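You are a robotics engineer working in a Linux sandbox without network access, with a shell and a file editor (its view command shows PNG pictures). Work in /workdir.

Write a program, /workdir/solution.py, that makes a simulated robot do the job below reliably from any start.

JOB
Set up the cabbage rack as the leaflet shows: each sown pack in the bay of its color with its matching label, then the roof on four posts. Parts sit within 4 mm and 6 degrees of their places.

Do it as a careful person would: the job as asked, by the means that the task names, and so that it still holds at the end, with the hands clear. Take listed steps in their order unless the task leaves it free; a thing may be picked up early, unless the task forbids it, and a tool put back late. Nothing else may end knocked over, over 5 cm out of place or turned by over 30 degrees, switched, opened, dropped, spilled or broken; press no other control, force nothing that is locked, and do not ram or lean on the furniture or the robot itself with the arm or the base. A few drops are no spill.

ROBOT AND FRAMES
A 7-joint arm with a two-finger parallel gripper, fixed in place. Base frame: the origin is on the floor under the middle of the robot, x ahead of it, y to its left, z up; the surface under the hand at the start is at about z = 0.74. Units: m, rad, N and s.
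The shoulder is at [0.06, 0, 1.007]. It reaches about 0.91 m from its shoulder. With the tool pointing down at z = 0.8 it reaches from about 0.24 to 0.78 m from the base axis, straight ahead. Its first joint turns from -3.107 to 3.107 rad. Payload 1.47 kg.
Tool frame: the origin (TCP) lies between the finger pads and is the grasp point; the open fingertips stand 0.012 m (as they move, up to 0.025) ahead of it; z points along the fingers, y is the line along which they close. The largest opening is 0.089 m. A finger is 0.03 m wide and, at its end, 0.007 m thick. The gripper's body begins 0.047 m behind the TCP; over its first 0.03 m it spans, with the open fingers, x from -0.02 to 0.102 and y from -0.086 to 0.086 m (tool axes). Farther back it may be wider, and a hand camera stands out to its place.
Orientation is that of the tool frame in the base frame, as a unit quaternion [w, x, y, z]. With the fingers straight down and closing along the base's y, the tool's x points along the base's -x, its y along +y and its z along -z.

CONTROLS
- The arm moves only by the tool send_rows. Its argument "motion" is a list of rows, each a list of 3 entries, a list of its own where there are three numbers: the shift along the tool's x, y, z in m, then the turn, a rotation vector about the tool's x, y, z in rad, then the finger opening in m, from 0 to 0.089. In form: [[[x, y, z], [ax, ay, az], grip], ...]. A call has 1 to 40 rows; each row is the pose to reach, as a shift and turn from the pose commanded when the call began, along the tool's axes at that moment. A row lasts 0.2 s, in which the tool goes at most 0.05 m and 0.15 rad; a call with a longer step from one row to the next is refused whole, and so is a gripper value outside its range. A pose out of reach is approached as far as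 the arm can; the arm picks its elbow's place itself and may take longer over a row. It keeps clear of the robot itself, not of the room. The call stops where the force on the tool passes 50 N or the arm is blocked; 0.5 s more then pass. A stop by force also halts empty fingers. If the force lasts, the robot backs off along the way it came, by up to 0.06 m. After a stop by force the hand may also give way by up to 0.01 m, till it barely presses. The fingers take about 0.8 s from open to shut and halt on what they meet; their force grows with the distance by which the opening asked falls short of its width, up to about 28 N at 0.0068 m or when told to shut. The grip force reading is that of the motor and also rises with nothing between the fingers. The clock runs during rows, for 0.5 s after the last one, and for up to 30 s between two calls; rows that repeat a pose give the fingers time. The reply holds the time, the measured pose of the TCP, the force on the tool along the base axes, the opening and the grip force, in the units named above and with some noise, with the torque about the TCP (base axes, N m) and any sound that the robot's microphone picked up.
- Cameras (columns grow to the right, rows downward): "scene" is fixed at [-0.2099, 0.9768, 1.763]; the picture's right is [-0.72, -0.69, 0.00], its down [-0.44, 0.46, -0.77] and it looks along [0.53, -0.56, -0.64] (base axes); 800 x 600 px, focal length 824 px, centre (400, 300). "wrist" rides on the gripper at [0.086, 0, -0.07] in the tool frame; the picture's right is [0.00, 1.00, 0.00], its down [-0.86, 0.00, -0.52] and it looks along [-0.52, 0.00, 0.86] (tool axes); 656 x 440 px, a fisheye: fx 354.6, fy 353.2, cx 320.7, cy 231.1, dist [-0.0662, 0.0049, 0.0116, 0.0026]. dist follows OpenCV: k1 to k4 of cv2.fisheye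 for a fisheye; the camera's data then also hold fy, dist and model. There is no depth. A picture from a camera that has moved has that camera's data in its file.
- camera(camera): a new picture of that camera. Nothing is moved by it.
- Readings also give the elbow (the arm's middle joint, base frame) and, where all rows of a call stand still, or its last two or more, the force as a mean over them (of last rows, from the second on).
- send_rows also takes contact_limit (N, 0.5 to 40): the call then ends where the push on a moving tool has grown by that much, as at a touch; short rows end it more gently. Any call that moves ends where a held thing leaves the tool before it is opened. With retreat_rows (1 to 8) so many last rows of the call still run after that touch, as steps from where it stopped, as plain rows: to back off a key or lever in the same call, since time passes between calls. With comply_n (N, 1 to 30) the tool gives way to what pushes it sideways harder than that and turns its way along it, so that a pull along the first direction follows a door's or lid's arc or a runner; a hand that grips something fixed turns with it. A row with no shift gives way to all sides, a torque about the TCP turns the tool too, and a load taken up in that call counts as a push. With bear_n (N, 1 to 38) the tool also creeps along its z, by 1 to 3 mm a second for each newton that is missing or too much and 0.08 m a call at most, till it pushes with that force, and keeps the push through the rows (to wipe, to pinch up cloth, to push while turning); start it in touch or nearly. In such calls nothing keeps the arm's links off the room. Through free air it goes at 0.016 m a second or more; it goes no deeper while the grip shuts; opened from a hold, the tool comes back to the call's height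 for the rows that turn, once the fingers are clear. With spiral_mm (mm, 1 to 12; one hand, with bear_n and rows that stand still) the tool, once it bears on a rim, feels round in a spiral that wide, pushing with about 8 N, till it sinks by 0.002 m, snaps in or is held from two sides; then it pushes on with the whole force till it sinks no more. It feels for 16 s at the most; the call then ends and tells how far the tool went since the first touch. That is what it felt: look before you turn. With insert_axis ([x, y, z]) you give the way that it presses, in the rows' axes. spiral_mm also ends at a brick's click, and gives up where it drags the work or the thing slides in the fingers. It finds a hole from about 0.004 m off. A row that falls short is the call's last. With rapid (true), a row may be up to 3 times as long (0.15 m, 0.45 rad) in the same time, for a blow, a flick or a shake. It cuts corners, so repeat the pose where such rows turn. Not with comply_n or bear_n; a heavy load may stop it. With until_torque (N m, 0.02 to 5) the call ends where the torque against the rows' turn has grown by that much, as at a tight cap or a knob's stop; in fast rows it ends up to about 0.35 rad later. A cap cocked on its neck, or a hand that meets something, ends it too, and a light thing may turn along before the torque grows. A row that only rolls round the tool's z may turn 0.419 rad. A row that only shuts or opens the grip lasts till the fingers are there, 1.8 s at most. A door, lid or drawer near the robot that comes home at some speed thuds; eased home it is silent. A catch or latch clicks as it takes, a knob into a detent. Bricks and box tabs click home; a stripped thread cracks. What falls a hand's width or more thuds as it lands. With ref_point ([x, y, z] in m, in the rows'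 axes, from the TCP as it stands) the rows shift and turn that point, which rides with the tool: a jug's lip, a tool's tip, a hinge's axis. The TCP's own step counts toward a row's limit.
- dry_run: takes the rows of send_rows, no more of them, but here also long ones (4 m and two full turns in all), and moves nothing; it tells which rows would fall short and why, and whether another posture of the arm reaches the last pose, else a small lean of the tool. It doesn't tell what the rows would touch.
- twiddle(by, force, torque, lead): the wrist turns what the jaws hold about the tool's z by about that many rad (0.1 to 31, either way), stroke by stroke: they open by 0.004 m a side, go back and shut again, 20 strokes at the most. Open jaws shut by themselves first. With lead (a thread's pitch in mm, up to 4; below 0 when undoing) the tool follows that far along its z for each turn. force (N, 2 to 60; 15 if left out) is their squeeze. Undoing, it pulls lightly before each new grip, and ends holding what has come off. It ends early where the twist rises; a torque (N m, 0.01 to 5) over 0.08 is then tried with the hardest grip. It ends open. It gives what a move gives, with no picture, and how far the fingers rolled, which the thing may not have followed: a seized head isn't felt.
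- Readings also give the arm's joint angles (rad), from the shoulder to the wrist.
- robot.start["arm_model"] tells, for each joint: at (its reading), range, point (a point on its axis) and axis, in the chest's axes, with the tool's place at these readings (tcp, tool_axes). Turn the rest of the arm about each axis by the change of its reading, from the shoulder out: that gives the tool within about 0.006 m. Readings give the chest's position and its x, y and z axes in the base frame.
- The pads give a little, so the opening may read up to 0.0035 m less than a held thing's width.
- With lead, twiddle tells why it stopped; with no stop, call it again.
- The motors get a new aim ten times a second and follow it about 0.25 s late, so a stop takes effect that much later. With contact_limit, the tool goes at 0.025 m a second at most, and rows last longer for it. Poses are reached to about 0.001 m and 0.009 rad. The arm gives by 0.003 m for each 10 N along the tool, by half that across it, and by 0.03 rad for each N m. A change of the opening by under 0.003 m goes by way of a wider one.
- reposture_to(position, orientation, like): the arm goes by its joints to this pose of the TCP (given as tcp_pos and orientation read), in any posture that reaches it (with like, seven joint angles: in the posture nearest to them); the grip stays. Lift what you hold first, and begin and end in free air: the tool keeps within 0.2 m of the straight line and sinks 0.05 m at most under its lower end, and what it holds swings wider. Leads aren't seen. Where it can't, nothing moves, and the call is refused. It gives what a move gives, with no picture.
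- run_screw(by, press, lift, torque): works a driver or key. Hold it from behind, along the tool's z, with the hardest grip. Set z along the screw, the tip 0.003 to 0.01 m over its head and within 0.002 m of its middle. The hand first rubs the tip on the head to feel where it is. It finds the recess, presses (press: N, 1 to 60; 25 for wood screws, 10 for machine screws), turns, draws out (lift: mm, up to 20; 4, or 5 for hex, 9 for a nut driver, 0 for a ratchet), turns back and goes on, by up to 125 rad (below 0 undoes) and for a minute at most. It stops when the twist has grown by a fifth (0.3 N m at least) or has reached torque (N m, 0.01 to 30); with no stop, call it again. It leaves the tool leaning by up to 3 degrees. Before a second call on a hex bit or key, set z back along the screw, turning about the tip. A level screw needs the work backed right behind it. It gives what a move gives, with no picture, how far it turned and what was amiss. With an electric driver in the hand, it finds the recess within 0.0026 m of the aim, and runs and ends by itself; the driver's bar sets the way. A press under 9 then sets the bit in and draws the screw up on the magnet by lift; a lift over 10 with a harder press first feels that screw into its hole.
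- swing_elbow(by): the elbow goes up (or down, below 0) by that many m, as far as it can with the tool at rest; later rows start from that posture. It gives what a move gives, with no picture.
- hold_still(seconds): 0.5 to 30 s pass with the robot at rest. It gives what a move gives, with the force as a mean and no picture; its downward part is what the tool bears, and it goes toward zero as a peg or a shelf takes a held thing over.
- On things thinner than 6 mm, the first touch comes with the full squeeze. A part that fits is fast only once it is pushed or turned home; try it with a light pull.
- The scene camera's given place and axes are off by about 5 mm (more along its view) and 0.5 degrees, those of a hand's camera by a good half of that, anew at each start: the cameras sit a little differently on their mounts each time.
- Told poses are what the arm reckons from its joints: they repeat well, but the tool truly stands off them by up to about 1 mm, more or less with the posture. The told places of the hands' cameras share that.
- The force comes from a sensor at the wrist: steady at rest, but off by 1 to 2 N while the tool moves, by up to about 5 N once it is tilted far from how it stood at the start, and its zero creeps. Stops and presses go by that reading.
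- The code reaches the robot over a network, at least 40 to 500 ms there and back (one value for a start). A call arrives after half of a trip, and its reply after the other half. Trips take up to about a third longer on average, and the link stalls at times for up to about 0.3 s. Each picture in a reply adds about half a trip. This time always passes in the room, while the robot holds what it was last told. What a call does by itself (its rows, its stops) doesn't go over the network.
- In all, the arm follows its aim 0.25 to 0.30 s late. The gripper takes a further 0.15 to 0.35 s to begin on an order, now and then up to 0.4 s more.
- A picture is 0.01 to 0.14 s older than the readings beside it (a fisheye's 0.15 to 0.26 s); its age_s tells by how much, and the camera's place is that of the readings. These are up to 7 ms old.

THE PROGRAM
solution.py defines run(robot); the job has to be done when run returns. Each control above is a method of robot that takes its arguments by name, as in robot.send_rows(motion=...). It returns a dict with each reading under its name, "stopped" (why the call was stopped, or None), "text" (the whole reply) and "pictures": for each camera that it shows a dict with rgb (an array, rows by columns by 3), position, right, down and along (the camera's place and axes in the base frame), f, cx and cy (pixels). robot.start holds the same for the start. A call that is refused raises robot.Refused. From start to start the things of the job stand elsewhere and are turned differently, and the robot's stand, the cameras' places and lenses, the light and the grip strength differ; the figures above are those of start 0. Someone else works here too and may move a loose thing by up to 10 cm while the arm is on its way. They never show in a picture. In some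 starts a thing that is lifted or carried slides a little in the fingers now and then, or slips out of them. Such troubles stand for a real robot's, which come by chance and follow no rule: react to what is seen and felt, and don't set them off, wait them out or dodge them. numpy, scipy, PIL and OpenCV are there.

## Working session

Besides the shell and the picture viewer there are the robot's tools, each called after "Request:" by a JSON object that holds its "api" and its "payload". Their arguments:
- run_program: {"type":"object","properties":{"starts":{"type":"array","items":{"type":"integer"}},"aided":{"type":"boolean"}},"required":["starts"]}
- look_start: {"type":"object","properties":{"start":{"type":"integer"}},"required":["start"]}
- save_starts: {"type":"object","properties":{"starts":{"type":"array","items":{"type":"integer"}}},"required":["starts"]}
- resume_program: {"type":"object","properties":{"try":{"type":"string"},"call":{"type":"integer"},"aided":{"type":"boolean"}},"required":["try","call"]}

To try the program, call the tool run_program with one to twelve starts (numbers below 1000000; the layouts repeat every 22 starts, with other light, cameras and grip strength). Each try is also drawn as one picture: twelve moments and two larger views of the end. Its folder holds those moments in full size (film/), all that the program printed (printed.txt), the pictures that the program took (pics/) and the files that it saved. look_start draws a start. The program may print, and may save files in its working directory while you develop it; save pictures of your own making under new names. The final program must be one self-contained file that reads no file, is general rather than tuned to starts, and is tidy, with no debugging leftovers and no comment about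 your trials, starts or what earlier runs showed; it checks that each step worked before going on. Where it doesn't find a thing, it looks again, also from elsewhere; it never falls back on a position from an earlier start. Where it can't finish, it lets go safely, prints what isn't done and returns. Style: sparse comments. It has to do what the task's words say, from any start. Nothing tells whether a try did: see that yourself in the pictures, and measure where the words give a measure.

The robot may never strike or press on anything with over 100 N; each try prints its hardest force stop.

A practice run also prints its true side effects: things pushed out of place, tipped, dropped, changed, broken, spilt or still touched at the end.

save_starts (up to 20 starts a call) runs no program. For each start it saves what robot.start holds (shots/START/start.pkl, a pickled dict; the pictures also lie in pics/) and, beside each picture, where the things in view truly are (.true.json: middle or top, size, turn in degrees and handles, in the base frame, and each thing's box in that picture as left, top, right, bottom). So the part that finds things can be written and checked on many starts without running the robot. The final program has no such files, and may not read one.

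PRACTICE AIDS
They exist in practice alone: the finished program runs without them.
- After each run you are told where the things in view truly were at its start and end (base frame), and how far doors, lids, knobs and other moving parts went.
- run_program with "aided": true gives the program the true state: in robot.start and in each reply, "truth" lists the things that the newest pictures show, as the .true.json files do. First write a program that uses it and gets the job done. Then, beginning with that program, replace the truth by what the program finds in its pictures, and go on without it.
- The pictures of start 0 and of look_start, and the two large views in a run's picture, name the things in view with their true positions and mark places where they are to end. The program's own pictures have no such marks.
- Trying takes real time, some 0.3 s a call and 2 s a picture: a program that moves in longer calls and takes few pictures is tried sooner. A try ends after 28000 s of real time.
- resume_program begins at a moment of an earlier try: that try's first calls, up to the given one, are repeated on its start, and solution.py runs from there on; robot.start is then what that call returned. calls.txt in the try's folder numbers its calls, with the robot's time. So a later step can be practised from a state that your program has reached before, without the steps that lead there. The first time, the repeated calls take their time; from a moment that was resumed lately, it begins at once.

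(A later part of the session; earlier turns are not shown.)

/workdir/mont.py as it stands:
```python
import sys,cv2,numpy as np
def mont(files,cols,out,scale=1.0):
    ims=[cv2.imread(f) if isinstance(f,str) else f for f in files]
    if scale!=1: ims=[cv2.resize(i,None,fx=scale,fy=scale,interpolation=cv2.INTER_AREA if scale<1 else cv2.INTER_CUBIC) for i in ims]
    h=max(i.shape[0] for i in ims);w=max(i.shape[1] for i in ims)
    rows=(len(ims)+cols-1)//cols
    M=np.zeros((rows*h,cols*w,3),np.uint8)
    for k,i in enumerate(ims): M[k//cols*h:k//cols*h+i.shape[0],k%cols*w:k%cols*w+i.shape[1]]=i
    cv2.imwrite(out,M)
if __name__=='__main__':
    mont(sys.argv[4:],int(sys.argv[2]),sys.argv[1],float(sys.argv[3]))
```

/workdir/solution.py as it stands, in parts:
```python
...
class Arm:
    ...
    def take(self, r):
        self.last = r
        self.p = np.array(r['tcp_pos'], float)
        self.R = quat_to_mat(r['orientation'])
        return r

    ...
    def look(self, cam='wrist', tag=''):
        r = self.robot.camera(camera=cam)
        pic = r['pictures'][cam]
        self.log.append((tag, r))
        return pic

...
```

```bash
cd /workdir; cat > base.py <<'E'
import pickle
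import numpy as np
import cv2
from scipy.spatial.transform import Rotation as Rot


def quat_to_mat(q):
    return Rot.from_quat([q[1], q[2], q[3], q[0]]).as_matrix()


def mat_to_quat(R):
    x, y, z, w = Rot.from_matrix(R).as_quat()
    return [float(w), float(x), float(y), float(z)]


def wrap(a):
    return (a + np.pi) % (2 * np.pi) - np.pi


def tool(heading, lean=0.0, roll=0.0):
    return Rot.from_euler('ZYX', [heading, -lean, roll]).as_matrix() @ np.diag([1.0, -1.0, -1.0])


class Kin:
    def __init__(self, start):
        m = start['arm_model']
        self.chest = np.array(start['chest position'])
        self.at, self.lim = np.array(m['at']), np.array(m['range'])
        self.pt = np.array(m['point']) + self.chest
        self.ax = np.array(m['axis']) / np.linalg.norm(m['axis'], axis=1)[:, None]
        self.p0 = np.array(m['tcp']) + self.chest
        self.R0 = np.array(m['tool_axes']).T
        self.shoulder = self.pt[0]

    def forward(self, q):
        R, t, pts, axs = np.eye(3), np.zeros(3), [], []
        for a, c, d in zip(self.ax, self.pt, q - self.at):
            pts.append(R @ c + t)
            axs.append(R @ a)
            Q = cv2.Rodrigues(a * d)[0]
            R, t = R @ Q, R @ (c - Q @ c) + t
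        return R @ self.p0 + t, R @ self.R0, np.array(pts), np.array(axs)

    def solve(self, p, R):
        v = p - 0.247 * R[:, 2] - self.shoulder
        th = np.arctan2(v[1], v[0])
        q = np.array([th, -0.2, 0, 2.0, 0, 1.3, wrap(th - np.arctan2(-R[0, 1], R[1, 1]) + np.pi)])
        free = [0, 1, 3, 4, 5, 6]
        for _ in range(100):
            pp, RR, pts, axs = self.forward(q)
            e = np.r_[p - pp, 0.3 * Rot.from_matrix(R @ RR.T).as_rotvec()]
            if np.linalg.norm(e) < 1e-4:
                break
            J = np.vstack([np.cross(axs, pp - pts).T, 0.3 * axs.T])[:, free]
            d = J.T @ np.linalg.solve(J @ J.T + 1e-4 * np.eye(6), e)
            q[free] += d / max(1, np.abs(d).max() / 0.3)
        return q, np.linalg.norm(e)


class Arm:
    def __init__(self, robot):
        self.robot = robot
        self.kin = Kin(robot.start)
        self.grip = 0.089
        self.log = []
        self.take(robot.start)

    def take(self, r):
        self.last = r
        self.p = np.array(r['tcp_pos'], float)
        self.R = quat_to_mat(r['orientation'])
        return r

    def rows(self, poses, grip=None, **kw):
        g = self.grip if grip is None else grip
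        self.grip = g
        m = [[list(map(float, self.R.T @ (p - self.p))), list(map(float, Rot.from_matrix(self.R.T @ R).as_rotvec())), float(g)] for p, R in poses]
        return self.take(self.robot.send_rows(motion=m, **kw))

    def move(self, p, R=None, grip=None, step=0.04, turn=0.13, **kw):
        p = np.array(p, float)
        R = self.R if R is None else R
        while True:
            rv = Rot.from_matrix(self.R.T @ R).as_rotvec()
            n = max(1, int(np.ceil(max(np.linalg.norm(p - self.p) / step, np.linalg.norm(rv) / turn))))
            poses = [(self.p + (p - self.p) * k / n, self.R @ Rot.from_rotvec(rv * k / n).as_matrix()) for k in range(1, min(n, 40) + 1)]
            r = self.rows(poses, grip, **kw)
            if n <= 40 or r['stopped']:
                return r

    def hand(self, g, n=1):
        self.grip = g
        return self.take(self.robot.send_rows(motion=[[[0, 0, 0], [0, 0, 0], g]] * n))

    def posture(self, p, R):
        p = np.array(p, float)
        q, e = self.kin.solve(p, R)
        print('like', q.round(2), e)
        return self.take(self.robot.reposture_to(position=p.tolist(), orientation=mat_to_quat(R), like=np.clip(q, -3, 3).tolist()))

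    def look(self, cam='wrist', tag=''):
        r = self.robot.camera(camera=cam)
        pic = r['pictures'][cam]
        self.log.append((tag, r, self.last))
        return pic

    def dump(self):
        pickle.dump(self.log, open('log.pkl', 'wb'))
E
cat > exp2.py <<'E'

def run(robot):
    a = Arm(robot)
    D = np.radians
    def say(tag, p=None, R=None):
        r = a.last
        e = '' if p is None else (np.round((a.p - p) * 1000, 1), np.round(Rot.from_matrix(a.R @ R.T).as_rotvec() * 1000))
        print(tag, r['t'], r['tcp_pos'], e, r['joint angles'], r['ft_force'], r['finger_gap'], r['gripper_force'], r['stopped'], [k for k in r if k not in robot.start])
    def view(p, h, lean, tag, roll=0):
        R = tool(D(h), D(lean), D(roll))
        a.move(p, R)
        say(tag, np.array(p), R)
        a.look(tag=tag)
    try:
        a.posture([0.45, 0.09, 1.08], tool(0, D(30)))
        say('post')
        view([0.5, 0.09, 1.08], -5, 30, 'r0')
        view([0.52, 0.09, 0.92], -5, 30, 'r1')
        view([0.547, 0.09, 0.92], -5, 0, 'r2')
        view([0.547, 0.09, 0.94], 85, 0, 'r3')
        view([0.547, 0.09, 0.94], 160, 0, 'r4')
        a.move([0.547, 0.09, 0.94], tool(D(30)))
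        view([0.547, 0.09, 0.94], -95, 0, 'r5')
        view([0.52, 0.16, 0.85], -5, 20, 'r6')
        view([0.52, 0.02, 0.85], -5, 20, 'r7')
        view([0.33, 0.10, 0.93], 0, 25, 'roof0')
        view([0.347, 0.103, 0.85], 0, 0, 'roof1')
        view([0.347, 0.103, 0.90], 90, 0, 'roof2')
        view([0.40, 0.521, 0.92], 84, 0, 'p0')
        view([0.388, 0.521, 0.84], 84, 0, 'p1')
        view([0.388, 0.521, 0.84], -6, 0, 'p2')
        view([0.37, 0.521, 0.835], -6, 30, 'p3')
        a.move([0.388, 0.521, 0.84], tool(D(-6)))
        for g in (0.089, 0.07, 0.05, 0.03, 0.015, 0.0):
            a.hand(g, 2)
            say('g%.3f' % g)
            a.look(tag='g%.3f' % g)
        a.move([0.388, 0.521, 0.88], tool(D(-6)))
        a.move([0.47, 0.62, 0.80], tool(D(-6)))
        for g in (0.0, 0.02, 0.045, 0.065, 0.089):
            a.move([0.47, 0.62, 0.775], tool(D(-6)), grip=g)
            a.hand(g, 2)
            a.move([0.47, 0.62, 0.745], tool(D(-6)), step=0.002, contact_limit=3)
            say('touch%.3f' % g)
        a.move([0.47, 0.62, 0.95], tool(D(-6)))
        # label
        a.move([0.42, -0.2, 0.98], tool(D(-30)), grip=0.02)
        view([0.416, -0.215, 0.90], -119, 0, 'l0')
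        view([0.416, -0.215, 0.832], -119, 0, 'l1')
        a.hand(0.0, 3); say('lgrip')
        view([0.416, -0.215, 0.93], -119, 0, 'l2')
        view([0.44, -0.34, 0.93], -119, 0, 'l3')
        a.look('scene', 'l3s')
        a.move([0.44, -0.34, 0.82], tool(D(-119)), step=0.002, contact_limit=1.5); say('ltouch')
        a.move(a.p + [0.005, 0, 0.001])
        a.hand(0.089, 3)
        a.move(a.p + [0, 0, 0.05])
        view([0.44, -0.34, 0.86], -29, 25, 'l4')
        view([0.44, -0.34, 0.86], -119, 25, 'l5')
        # post
        a.move([0.45, -0.25, 1.02], tool(D(0)))
        view([0.61, -0.171, 0.99], 22, 30, 'q0')
        view([0.624, -0.166, 0.915], 22, 30, 'q1')
        a.hand(0.0, 3); say('qgrip')
        view([0.624, -0.166, 0.97], 22, 30, 'q2')
        a.hand(0.0, 3); say('qhold')
        view([0.53, -0.33, 0.97], 22, 30, 'q3')
        a.move([0.53, -0.33, 0.89], tool(D(22), D(30)), step=0.002, contact_limit=2); say('qtouch')
        a.move(a.p + [0, 0, 0.02])
        a.move([0.50, -0.36, 0.86], tool(D(22), D(30), D(45)))
        a.hand(0.089, 3)
        a.move([0.5, -0.33, 0.95], tool(D(22), D(30)))
        view([0.52, -0.3, 0.9], 0, 25, 'q4')
        a.look('scene', 'q4s')
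    finally:
        a.dump()
E
cat base.py exp2.py > solution.py; python3 - <<'E'
import pickle,numpy as np
exec(open('base.py').read())
k=Kin(pickle.load(open('shots/0/start.pkl','rb')))
for p,h,l in [([0.45,0.09,1.08],0,30),([.5,.3,.8],100,0),([.5,.3,.8],-100,0),([.85,0,.8],0,40)]:
    q,e=k.solve(np.array(p),tool(np.radians(h),np.radians(l))); print(q.round(2),e)
E
```

```text
[ 0.29 -0.65  0.    2.48 -0.2   0.82  0.39] 2.9109259079325707e-05
[ 0.6   0.43  0.    1.98 -0.    0.73 -1.15] 3.091096680955163e-05
[ 0.6   0.43  0.    1.98 -0.    0.73  2.34] 3.086919217158478e-05
[-0.    0.99  0.    1.35  0.    0.1  -0.  ] 8.370886274179422e-06
```

Request:
{"api": "run_program", "payload": {"starts": [0], "aided": true}}

```text
start 0: the program ran to its end; ended at 177 s after 102 calls; force stops 0; side effects: none; picture: runs/004_start0/film.png
truly, at the start (base frame, m): rack base middle [0.547, 0.089, 0.76], turned -95.0 degrees; green cell pack middle [0.6, 0.431, 0.769], turned 80.0 degrees; green stake label middle [0.403, -0.245, 0.796], turned -119.0 degrees; red cell pack middle [0.388, 0.521, 0.769], turned 84.0 degrees; red stake label middle [0.45, -0.161, 0.796], turned -119.0 degrees; yellow cell pack middle [0.659, 0.564, 0.769], turned 53.0 degrees; yellow stake label middle [0.387, -0.273, 0.796], turned -119.0 degrees; blue cell pack middle [0.582, 0.323, 0.769], turned -81.0 degrees; blue stake label middle [0.432, -0.187, 0.796], turned -119.0 degrees; purple cell pack middle [0.427, 0.364, 0.769], turned 177.0 degrees; purple stake label middle [0.416, -0.215, 0.796], turned -119.0 degrees; roof post middle [0.624, -0.166, 0.849], turned -68.0 degrees; roof post middle [0.642, -0.21, 0.849], turned -68.0 degrees; roof post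 middle [0.66, -0.255, 0.849], turned -68.0 degrees; roof post middle [0.678, -0.299, 0.849], turned -68.0 degrees; rack roof middle [0.347, 0.103, 0.757], turned -90.0 degrees
truly, at the end (base frame, m): rack base middle [0.547, 0.089, 0.76], turned -95.0 degrees; green cell pack middle [0.6, 0.431, 0.769], turned 80.0 degrees; green stake label middle [0.4, -0.243, 0.796], turned -119.0 degrees; red cell pack middle [0.38, 0.484, 0.769], turned 43.0 degrees; red stake label middle [0.446, -0.159, 0.796], turned -119.0 degrees; yellow cell pack middle [0.659, 0.564, 0.769], turned 53.0 degrees; yellow stake label middle [0.385, -0.271, 0.796], turned -119.0 degrees; blue cell pack middle [0.582, 0.323, 0.769], turned -81.0 degrees; blue stake label middle [0.432, -0.188, 0.796], turned -119.0 degrees; purple cell pack middle [0.425, 0.352, 0.769], turned 178.0 degrees; purple stake label middle [0.477, -0.357, 0.741], turned -119.0 degrees; roof post middle [0.458, -0.344, 0.75], turned -170.0 degrees; roof post middle [0.642, -0.21, 0.849], turned -60.0 degrees; roof post middle [0.66, -0.255, 0.849], turned -67.0 degrees; roof post middle [0.678, -0.3, 0.849], turned -67.0 degrees; rack roof middle [0.347, 0.103, 0.757], turned -90.0 degrees
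054, 0.316, 0.789, 1.124] [-0.4, 0.0, 0.2] 0.0022 23.9 stopped in row 15: the force on the tool changed by as much as was asked; the commanded pose now lies on the row's line, as far along as the tool got ["joints allow a turn about the tool's z of", 'stopped in row 15']
l4 138.8 [0.4402, -0.3398, 0.8604] (array([0.2, 0.2, 0.4]), array([-3., -9.,  3.])) [-0.382, 0.112, -0.316, 2.416, 0.578, 0.215, -0.726] [-0.6, -0.8, -0.6] 0.0886 0.1 None ["joints allow a turn about the tool's z of"]
l5 142.7 [0.44, -0.3398, 0.8595] (array([ 0. ,  0.2, -0.5]), array([ 3.,  0., -4.])) [0.337, 0.436, -0.977, 2.105, -0.11, 0.75, 1.571] [0.2, 0.4, 0.1] 0.0886 0.0 None ["joints allow a turn about the tool's z of"]
q0 149.2 [0.6091, -0.1717, 0.9889] (array([-0.9, -0.7, -1.1]), array([-8.,  7., -2.])) [0.496, 0.178, -0.951, 1.977, 0.726, 0.812, -1.251] [-0.9, -0.9, -1.0] 0.0886 0.1 None ["joints allow a turn about the tool's z of"]
q1 150.8 [0.6241, -0.1658, 0.9159] (array([0.1, 0.2, 0.9]), array([ 2., -4., -0.])) [0.387, 0.342, -0.824, 2.002, 0.99, 0.733, -1.45] [-2.6, -0.5, 0.2] 0.0886 0.0 None ["joints allow a turn about the tool's z of"]
qgrip 153.6 [0.6244, -0.1648, 0.9158]  [0.391, 0.34, -0.822, 2.004, 0.988, 0.728, -1.447] [-1.0, -1.2, -0.8] 0.0158 27.6 None ['mean force', "joints allow a turn about the tool's z of"]
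q2 154.8 [0.6235, -0.1663, 0.9694] (array([-0.5, -0.3, -0.6]), array([ 6., -1.,  7.])) [0.424, 0.25, -0.874, 1.953, 0.826, 0.805, -1.312] [-1.1, -0.9, -1.2] 0.0158 28.2 None ["joints allow a turn about the tool's z of"]
qhold 156.7 [0.6237, -0.1664, 0.9695]  [0.424, 0.25, -0.874, 1.953, 0.827, 0.805, -1.312] [-1.1, -1.2, -1.3] 0.0158 28.4 None ['mean force', "joints allow a turn about the tool's z of"]
q3 158.8 [0.5307, -0.3299, 0.9706] (array([0.7, 0.1, 0.6]), array([-3.,  4., -3.])) [0.11, 0.342, -0.991, 1.857, 0.904, 1.082, -1.653] [-0.7, -0.6, -1.4] 0.0158 28.3 None ["joints allow a turn about the tool's z of"]
qtouch 166.6 [0.53, -0.3303, 0.9098]  [0.042, 0.428, -0.908, 1.916, 1.023, 1.009, -1.78] [-1.1, -1.1, -0.5] 0.0158 27.9 stopped in row 33: the force on the tool changed by as much as was asked; the commanded pose now lies on the row's line, as far along as the tool got ["joints allow a turn about the tool's z of", 'stopped in row 33']
q4 176.2 [0.5198, -0.301, 0.9015] (array([-0.2, -1. ,  1.5]), array([-4.,  1., -1.])) [0.344, 0.293, -1.026, 2.14, 0.883, 0.66, -1.285] [-1.1, -1.5, -0.9] 0.0889 0.1 None ["joints allow a turn about the tool's z of"]
```

```bash
cd /workdir; sed -e 's/\["joints allow.*//; s/\[.mean force.*//; s/array//g; s/the force on the tool changed.*//' runs/004_start0/printed.txt | head -38 | cut -c1-200; python3 - <<'E'
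import pickle,cv2
from mont import mont
L=pickle.load(open('runs/004_start0/log.pkl','rb'))
D={t:list(r['pictures'].values())[0]['rgb'][:,:,::-1].copy() for t,r,_ in L}
mont([D[k] for k in ['r0','r2','r6','roof1','p1','p2','g0.050','g0.000','l0']],3,'tmp/a.png',1)
mont([D[k] for k in ['l1','l2','l3','l4','q0','q1','q2','q3','q4']],3,'tmp/b.png',1)
E
```

```text
like [ 0.29 -0.65  0.    2.48 -0.2   0.82  0.39] 2.9109259079325707e-05
post 3.4 [0.4495, 0.0904, 1.0796]  [0.283, -0.654, 0.005, 2.487, -0.188, 0.812, 0.379] [-0.7, -1.3, -0.4] 0.0889 0.1 None []
r0 4.7 [0.5006, 0.0891, 1.0798] (([ 0.6, -0.9, -0.2]), ([ 4.,  3., -5.])) [0.222, -0.461, 0.037, 2.347, -0.22, 0.773, 0.471] [-0.6, -1.1, -0.6] 0.0889 0.0 None 
r1 7.0 [0.5203, 0.0894, 0.9202] (([ 0.3, -0.6,  0.2]), ([-4.,  1., -5.])) [0.063, -0.18, 0.129, 2.574, -0.478, 0.271, 0.717] [-0.7, -1.2, -0.3] 0.0889 0.1 None 
r2 9.2 [0.547, 0.09, 0.9207] (([0. , 0. , 0.7]), ([ 2., -2.,  1.])) [0.15, 0.129, 0.033, 2.023, -0.003, 0.986, 0.271] [0.5, 0.3, 0.1] 0.0889 0.0 None 
r3 13.1 [0.5466, 0.0908, 0.9399] (([-0.4,  0.8, -0.1]), ([0., 3., 4.])) [0.068, 0.11, 0.122, 1.99, -0.016, 1.044, -1.292] [0.1, 0.0, -0.2] 0.0889 0.1 None 
r4 16.5 [0.5469, 0.0893, 0.9396] (([-0.1, -0.7, -0.4]), ([-0., -2.,  1.])) [0.002, 0.112, 0.187, 1.991, -0.024, 1.04, -2.595] [0.0, 0.1, -0.2] 0.0889 0.0 None 
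r5 25.6 [0.5464, 0.09, 0.9402] (([-0.6,  0. ,  0.2]), ([-4.,  2.,  4.])) [0.208, 0.11, -0.024, 1.988, 0.0, 1.047, 1.838] [0.0, 0.1, -0.1] 0.0889 0.0 None 
r6 29.4 [0.52, 0.1604, 0.8501] (([0. , 0.4, 0.1]), ([-5.,  3., -1.])) [0.267, 0.089, 0.082, 2.414, -0.457, 0.356, 0.84] [-0.6, -1.0, -0.1] 0.0889 0.2 None 
r7 31.5 [0.52, 0.0196, 0.8489] (([ 0. , -0.4, -1.1]), ([ 8.,  1., -3.])) [0.075, 0.003, -0.038, 2.559, -0.154, 0.239, 0.271] [-0.7, -0.9, -0.4] 0.0889 0.1 None 
roof0 34.0 [0.33, 0.0993, 0.9296] (([ 0. , -0.7, -0.4]), ([ 0., -9.,  0.])) [0.356, -1.018, 0.129, 3.042, -0.119, 0.714, 0.522] [-0.9, -1.1, -0.4] 0.0889 0.1 None 
roof1 36.0 [0.3467, 0.103, 0.8501] (([-0.3,  0. ,  0.1]), ([-2.,  6.,  0.])) [0.37, -0.368, -0.026, 2.773, -0.014, 0.744, 0.354] [0.3, 0.3, 0.2] 0.0889 0.1 None 
roof2 39.9 [0.3469, 0.1034, 0.9005] (([-0.1,  0.4,  0.5]), ([ 3., -0.,  6.])) [0.66, -0.515, -0.311, 2.7, -0.183, 0.941, -1.082] [-0.2, 0.2, 0.1] 0.0889 0.1 None 
p0 44.1 [0.4018, 0.5202, 0.9186] (([ 1.8, -0.8, -1.4]), ([-7.,  2., -6.])) [0.995, 0.567, -0.007, 1.396, 0.002, 1.183, -0.471] [0.1, 0.0, -0.4] 0.0889 0.0 None 
p1 46.6 [0.3879, 0.5223, 0.84] (([-0.1,  1.3,  0. ]), ([ 6., -0.,  1.])) [1.002, 0.62, 0.01, 1.55, -0.003, 0.969, -0.456] [-0.1, 0.0, -0.5] 0.0889 0.1 None 
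p2 50.5 [0.3882, 0.5205, 0.8403] (([ 0.2, -0.5,  0.3]), ([-2.,  2.,  3.])) [1.234, 0.639, -0.288, 1.545, 0.204, 0.99, 0.988] [-0.1, -0.3, -0.1] 0.0889 0.0 None 
p3 52.9 [0.3699, 0.5211, 0.835] (([-0.1,  0.1,  0. ]), ([ 2.,  1., -4.])) [1.681, 0.611, -0.593, 1.822, -0.286, 0.667, 1.524] [-0.7, -1.1, -0.7] 0.0889 0.1 None 
g0.089 57.3 [0.387, 0.5206, 0.839]  [1.222, 0.634, -0.267, 1.555, 0.188, 0.976, 0.998] [-0.2, 0.2, -0.2] 0.0889 0.1 None 
g0.070 59.7 [0.3871, 0.5207, 0.8392]  [1.222, 0.634, -0.267, 1.553, 0.188, 0.977, 0.998] [-0.1, 0.1, 0.1] 0.0698 0.0 None 
g0.050 61.9 [0.3871, 0.5207, 0.8392]  [1.222, 0.634, -0.267, 1.553, 0.188, 0.977, 0.998] [-0.2, 0.3, -0.1] 0.05 0.0 None 
g0.030 64.2 [0.3871, 0.5207, 0.8392]  [1.222, 0.634, -0.267, 1.553, 0.188, 0.977, 0.998] [-0.3, 0.2, -0.1] 0.0299 0.1 None 
g0.015 66.3 [0.3871, 0.5207, 0.8392]  [1.222, 0.634, -0.267, 1.553, 0.188, 0.977, 0.998] [-0.1, 0.1, -0.2] 0.0148 0.0 None 
g0.000 68.6 [0.3871, 0.5207, 0.8392]  [1.222, 0.634, -0.267, 1.553, 0.188, 0.977, 0.998] [-0.1, 0.2, -0.1] 0.0 22.7 None 
touch0.000 78.6 [0.4575, 0.6049, 0.799]  [1.014, 1.333, -0.122, 0.401, 0.12, 1.407, 1.073] [-0.1, 0.1, -0.3] 0.0 22.6 None ['out of reach, approached as far as the arm can', "joints allow a turn about
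touch0.020 83.7 [0.4597, 0.6064, 0.7866]  [0.998, 1.344, -0.042, 0.419, 0.04, 1.372, 1.087] [-0.1, -0.3, -0.2] 0.0202 0.0 None ['out of reach, approached as far as the arm can', "joints allow a turn a
touch0.045 88.3 [0.4601, 0.6073, 0.779]  [0.986, 1.356, 0.014, 0.417, -0.016, 1.358, 1.1] [-0.2, -0.1, -0.3] 0.0446 0.1 None ['out of reach, approached as far as the arm can', "joints allow a turn abo
touch0.065 92.9 [0.4607, 0.6076, 0.7712]  [0.983, 1.377, 0.031, 0.401, -0.033, 1.351, 1.101] [0.1, 0.0, -0.5] 0.0648 0.1 None ['out of reach, approached as far as the arm can', "joints allow a turn ab
touch0.089 97.4 [0.4611, 0.6081, 0.7664]  [0.983, 1.381, 0.024, 0.41, -0.026, 1.335, 1.101] [-0.1, 0.1, -0.2] 0.0889 0.1 None ['out of reach, approached as far as the arm can', "joints allow a turn ab
l0 108.8 [0.4161, -0.2153, 0.9005] (([ 0.1, -0.3,  0.5]), ([ 2.,  1., -1.])) [-0.005, -0.105, -0.531, 2.344, -0.068, 0.89, 1.585] [-0.1, 0.2, -0.1] 0.0202 0.1 None 
l1 110.6 [0.4157, -0.2153, 0.8315] (([-0.3, -0.3, -0.5]), ([-4., -0.,  0.])) [-0.009, 0.051, -0.534, 2.426, 0.037, 0.668, 1.506] [-0.1, 0.1, -0.1] 0.0202 0.0 None 
lgrip 113.1 [0.4159, -0.2152, 0.8317]  [-0.009, 0.049, -0.534, 2.428, 0.035, 0.668, 1.506] [0.0, -0.3, -0.2] 0.0022 23.7 None 
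l2 114.5 [0.4158, -0.2154, 0.9293] (([-0.2, -0.4, -0.7]), ([1., 3., 1.])) [-0.016, -0.154, -0.511, 2.299, -0.091, 0.979, 1.602] [0.1, -0.2, -0.5] 0.0022 23.9 None 
l3 116.6 [0.4407, -0.3405, 0.9308] (([ 0.7, -0.5,  0.8]), ([1., 3., 1.])) [-0.082, 0.216, -0.693, 1.937, 0.159, 1.044, 1.23] [0.1, -0.4, 0.0] 0.0022 24.1 None 
ltouch 130.2 [0.4401, -0.3401, 0.8255]  [-0.145, 0.391, -0.616, 2.054, 0.316, 0.789, 1.124] [-0.4, 0.0, 0.2] 0.0022 23.9 stopped in row 15: 
l4 138.8 [0.4402, -0.3398, 0.8604] (([0.2, 0.2, 0.4]), ([-3., -9.,  3.])) [-0.382, 0.112, -0.316, 2.416, 0.578, 0.215, -0.726] [-0.6, -0.8, -0.6] 0.0886 0.1 None 
l5 142.7 [0.44, -0.3398, 0.8595] (([ 0. ,  0.2, -0.5]), ([ 3.,  0., -4.])) [0.337, 0.436, -0.977, 2.105, -0.11, 0.75, 1.571] [0.2, 0.4, 0.1] 0.0886 0.0 None 
q0 149.2 [0.6091, -0.1717, 0.9889] (([-0.9, -0.7, -1.1]), ([-8.,  7., -2.])) [0.496, 0.178, -0.951, 1.977, 0.726, 0.812, -1.251] [-0.9, -0.9, -1.0] 0.0886 0.1 None 
q1 150.8 [0.6241, -0.1658, 0.9159] (([0.1, 0.2, 0.9]), ([ 2., -4., -0.])) [0.387, 0.342, -0.824, 2.002, 0.99, 0.733, -1.45] [-2.6, -0.5, 0.2] 0.0886 0.0 None 
```

View /workdir/tmp/a.png

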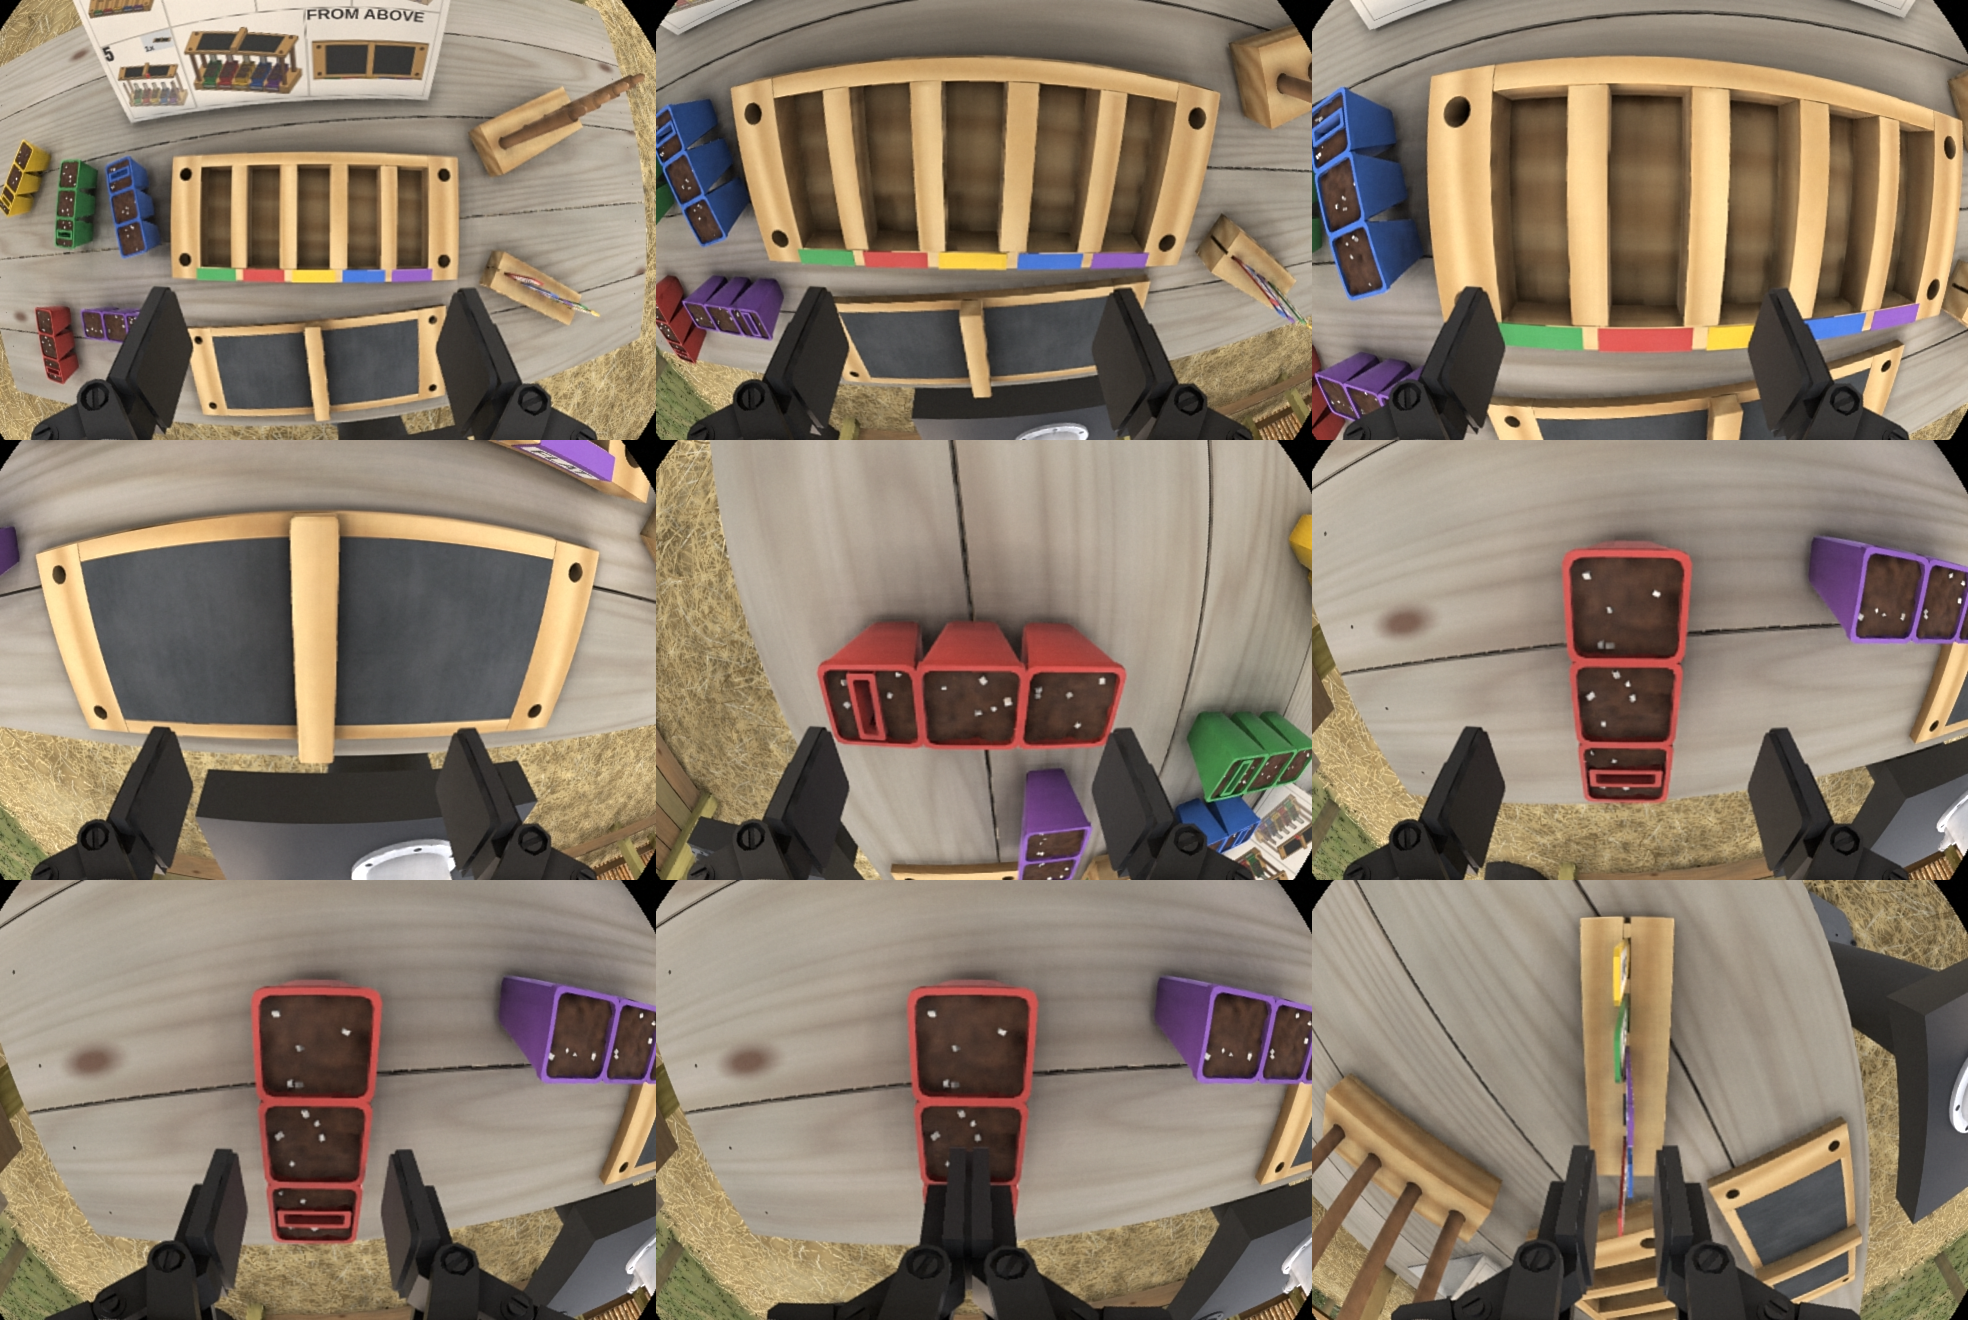

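View /workdir/tmp/b.png

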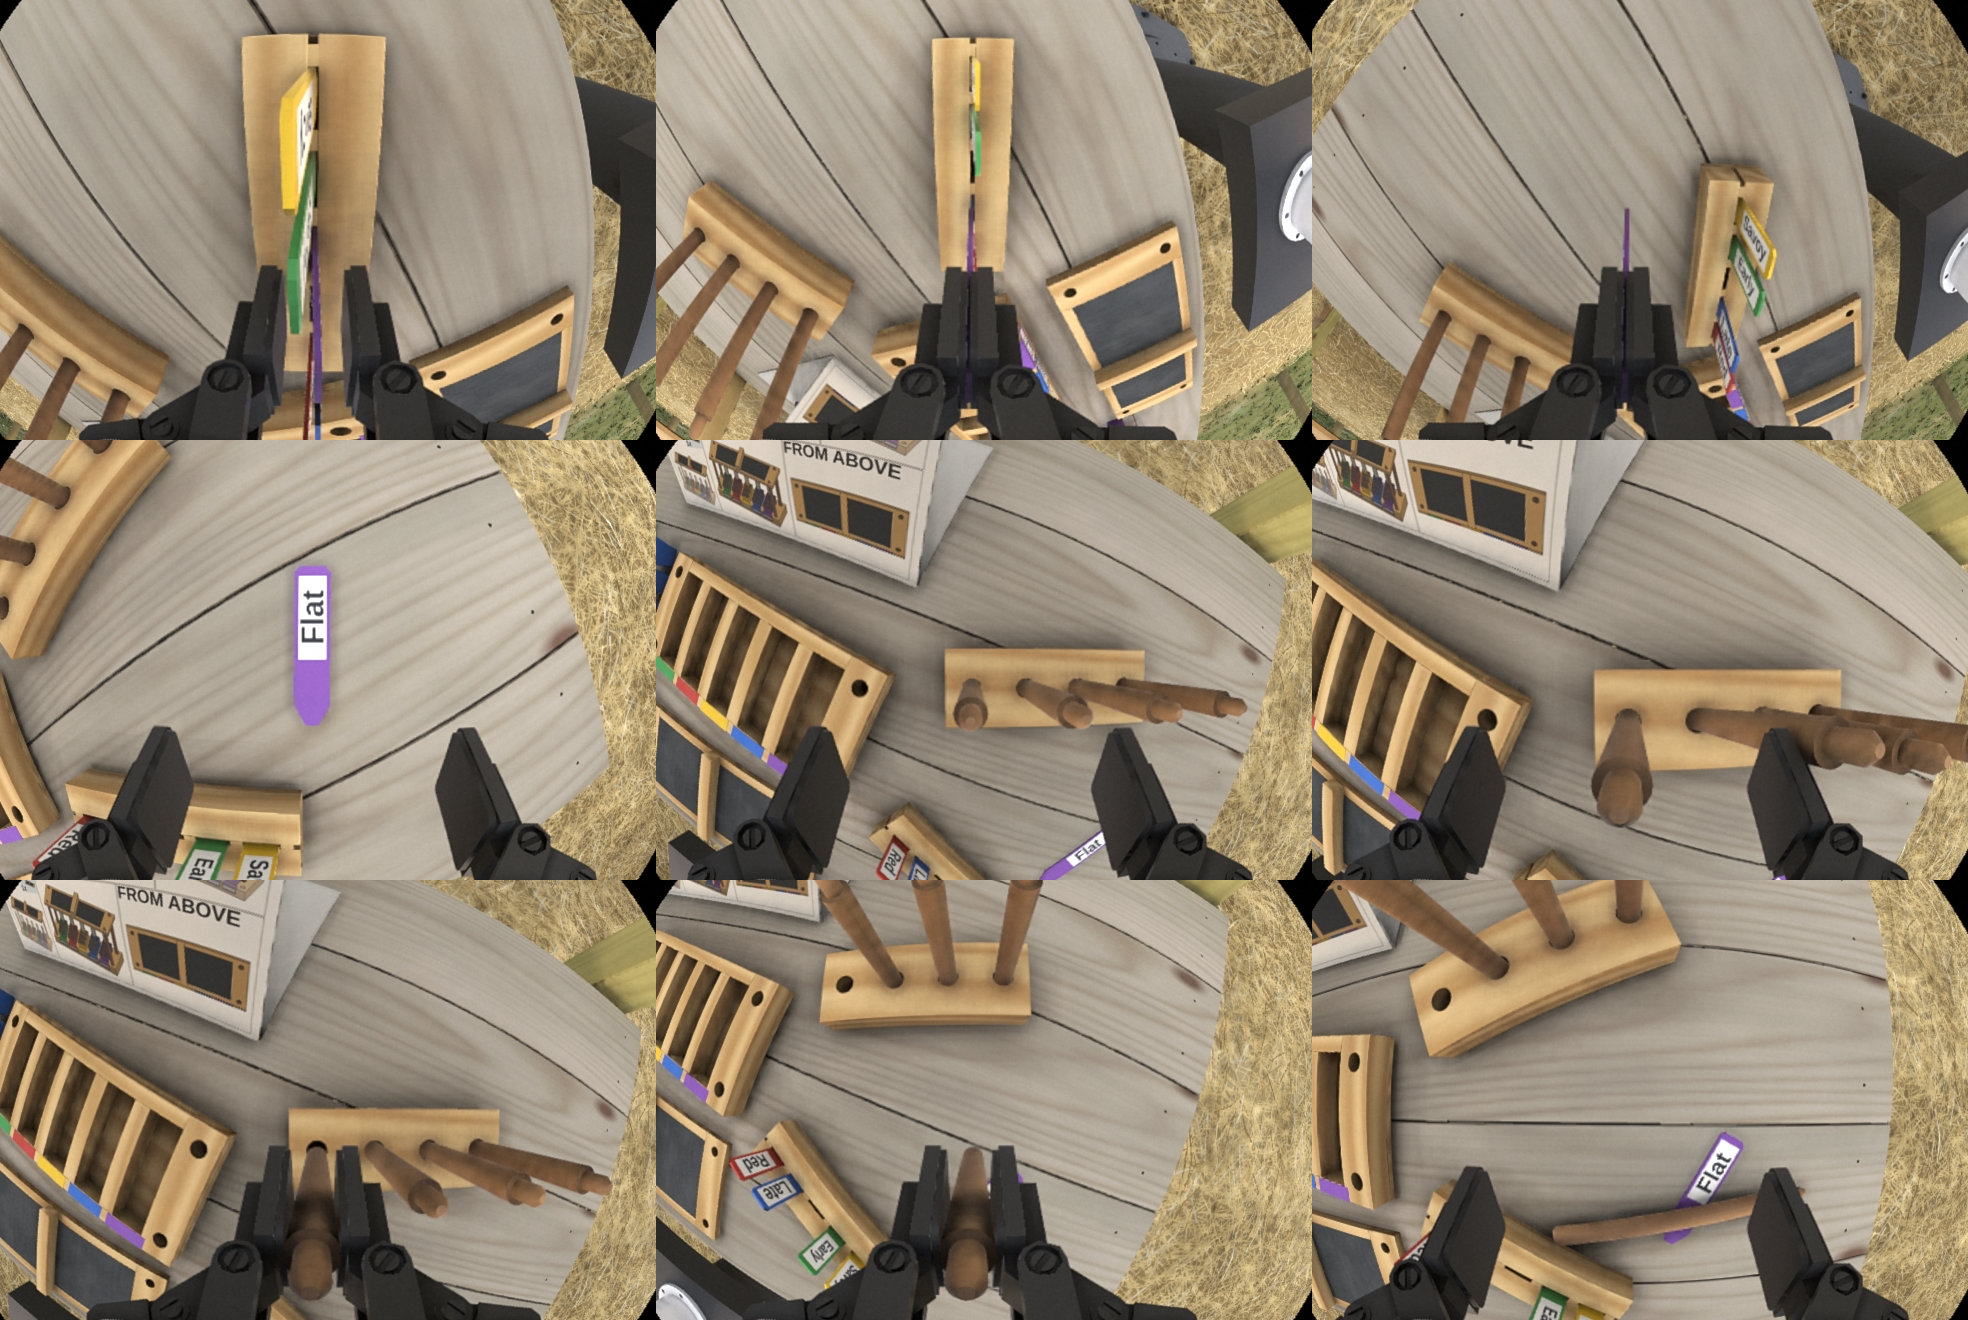

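```bash
cd /workdir
cat > vis0.py <<'E'
import numpy as np, cv2, pickle
from scipy.spatial.transform import Rotation as Rot
from scipy.optimize import least_squares
from scipy import ndimage as ndi
class View:
    def __init__(s, pic, fix=None):
        s.rgb = pic['rgb']; s.pic=pic
        u,_,vt=np.linalg.svd(np.array([pic['right'], pic['down'], pic['along']]).T)
        s.R0 = u@vt; s.c0 = np.array(pic['position'], float)
        s.f = np.array([pic['f'], pic.get('fy', pic['f'])]); s.mid = np.array([pic['cx'], pic['cy']])
        s.k = np.array(pic['dist']) if 'dist' in pic else None
        s.correct(np.zeros(6) if fix is None else fix)
    def correct(s, fix):
        s.c = s.c0 + s.R0 @ fix[:3]; s.R = s.R0 @ cv2.Rodrigues(np.array(fix[3:6],float))[0]
    def project(s, P):
        q = (np.asarray(P) - s.c) @ s.R
        r = np.hypot(q[..., 0], q[..., 1]) + 1e-12
        if s.k is None: m = 1/np.maximum(q[..., 2],1e-6)
        else:
            t = np.arctan2(r, q[..., 2]); t2=t*t
            m = t*(1+t2*(s.k[0]+t2*(s.k[1]+t2*(s.k[2]+t2*s.k[3]))))/r
        return q[..., :2]*m[..., None]*s.f + s.mid
    def ortho(s, o, ex, ey, w, h, res):
        X,Y=np.meshgrid(np.arange(-w/2,w/2,res)+res/2,np.arange(-h/2,h/2,res)+res/2)
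        uv=s.project(o+X[...,None]*ex+Y[...,None]*ey).astype(np.float32)
        return cv2.remap(s.rgb,uv[...,0],uv[...,1],cv2.INTER_CUBIC)
E
cat > cal.py <<'E'
from vis0 import *
from mont import mont
L={t:(r,l) for t,r,l in pickle.load(open('runs/004_start0/log.pkl','rb'))}
V={t:View(list(r['pictures'].values())[0]) for t,(r,l) in L.items()}
def frame(x,y,yaw): 
    return np.array([x,y,0]),np.array([np.cos(yaw),np.sin(yaw),0]),np.array([-np.sin(yaw),np.cos(yaw),0])
Z=np.array([0,0,1.])
if __name__=='__main__':
  par=np.r_[np.zeros(6),0.547,0.089,np.radians(-95),0.158,0.052]
  for it in range(3):
    obs=[]
    o,ex,ey=frame(*par[6:9])
    for t in ['r0','r1','r2','r3','r4','r5','r6','r7','q0','q1','q2']:
        v=V[t]; v.correct(par[:6])
        for sx in (-1,1):
          for sy in (-1,1):
            P=o+sx*par[9]*ex+sy*par[10]*ey+0.78*Z
            uv=v.project(P)
            if not(15<uv[0]<640 and 15<uv[1]<275): continue
            im=v.ortho(P,ex,ey,0.03,0.03,0.0002)[...,0].astype(float)
            lo=np.percentile(im,8);hi=np.percentile(im,70)
            lab,n=ndi.label(im<(lo+hi)/2+5)
            k=lab[75,75]
            if k==0: continue
            m=lab==k
            if m[0].any() or m[-1].any() or m[:,0].any() or m[:,-1].any(): continue
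            cy,cx=ndi.center_of_mass(m)
            Q=P+(cx-74.5)*.0002*ex+(cy-74.5)*.0002*ey
            obs.append((t,sx,sy,v.project(Q),2*np.sqrt(m.sum()/np.pi)*.2))
    def res(p):
        o,ex,ey=frame(*p[6:9]); r=[]
        for t,sx,sy,uv,d in obs:
            V[t].correct(p[:6]); r.append(V[t].project(o+sx*p[9]*ex+sy*p[10]*ey+0.78*Z)-uv)
        return np.concatenate(r)
    s=least_squares(res,par,x_scale=1e-3); par=s.x
    print(len(obs),np.round(par*1000,2),np.degrees(par[8]),s.fun.std())
  for ob,r in zip(obs,s.fun.reshape(-1,2)): print(ob[:3],round(ob[4],1),r.round(1),end='; ')
  np.save('par0.npy',par)
E
python3 cal.py
```

```text
13 [ 6.60000e-01  1.77000e+00  1.27000e+00 -5.90000e-01  8.66000e+00
 -2.12000e+00  5.46720e+02  9.05700e+01 -1.66429e+03  1.56530e+02
  5.21400e+01] -95.35660455405254 0.22582202252897138
20 [ 9.30000e-01  1.23000e+00  2.10000e+00 -2.09000e+00  8.30000e+00
 -4.59000e+00  5.46750e+02  9.04800e+01 -1.66237e+03  1.55990e+02
  5.20600e+01] -95.24659617190278 0.2550524938021902
20 [ 9.30000e-01  1.23000e+00  2.09000e+00 -2.09000e+00  8.32000e+00
 -4.57000e+00  5.46750e+02  9.04800e+01 -1.66236e+03  1.55990e+02
  5.20600e+01] -95.24606189217339 0.25235979641473544
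('r0', -1, -1) 16.2 [0. 0.]; ('r0', -1, 1) 15.9 [-0.1 -0.1]; ('r0', 1, -1) 16.3 [-0.1  0.2]; ('r0', 1, 1) 16.2 [0.  0.2]; ('r1', -1, 1) 16.4 [ 0.1 -0.1]; ('r1', 1, 1) 16.5 [0.  0.1]; ('r2', -1, -1) 16.4 [ 0.2 -0.4]; ('r2', -1, 1) 16.5 [ 0.1 -0.8]; ('r2', 1, -1) 16.5 [ 0.3 -0.2]; ('r2', 1, 1) 16.5 [ 0.5 -0.1]; ('r4', -1, -1) 16.4 [-0.1 -0.2]; ('r4', -1, 1) 16.4 [ 0.2 -0. ]; ('r4', 1, -1) 16.4 [-0.1 -0.1]; ('r4', 1, 1) 16.3 [0.2 0.4]; ('r6', -1, 1) 16.5 [-0.2  0.4]; ('r6', 1, 1) 16.2 [-0.4 -0.1]; ('r7', 1, 1) 16.6 [-0.4  0.3]; ('q0', -1, 1) 16.0 [-0.4  0.2]; ('q0', 1, 1) 16.3 [-0.   0.2]; ('q2', 1, 1) 16.5 [ 0.2 -0.2]; 
```

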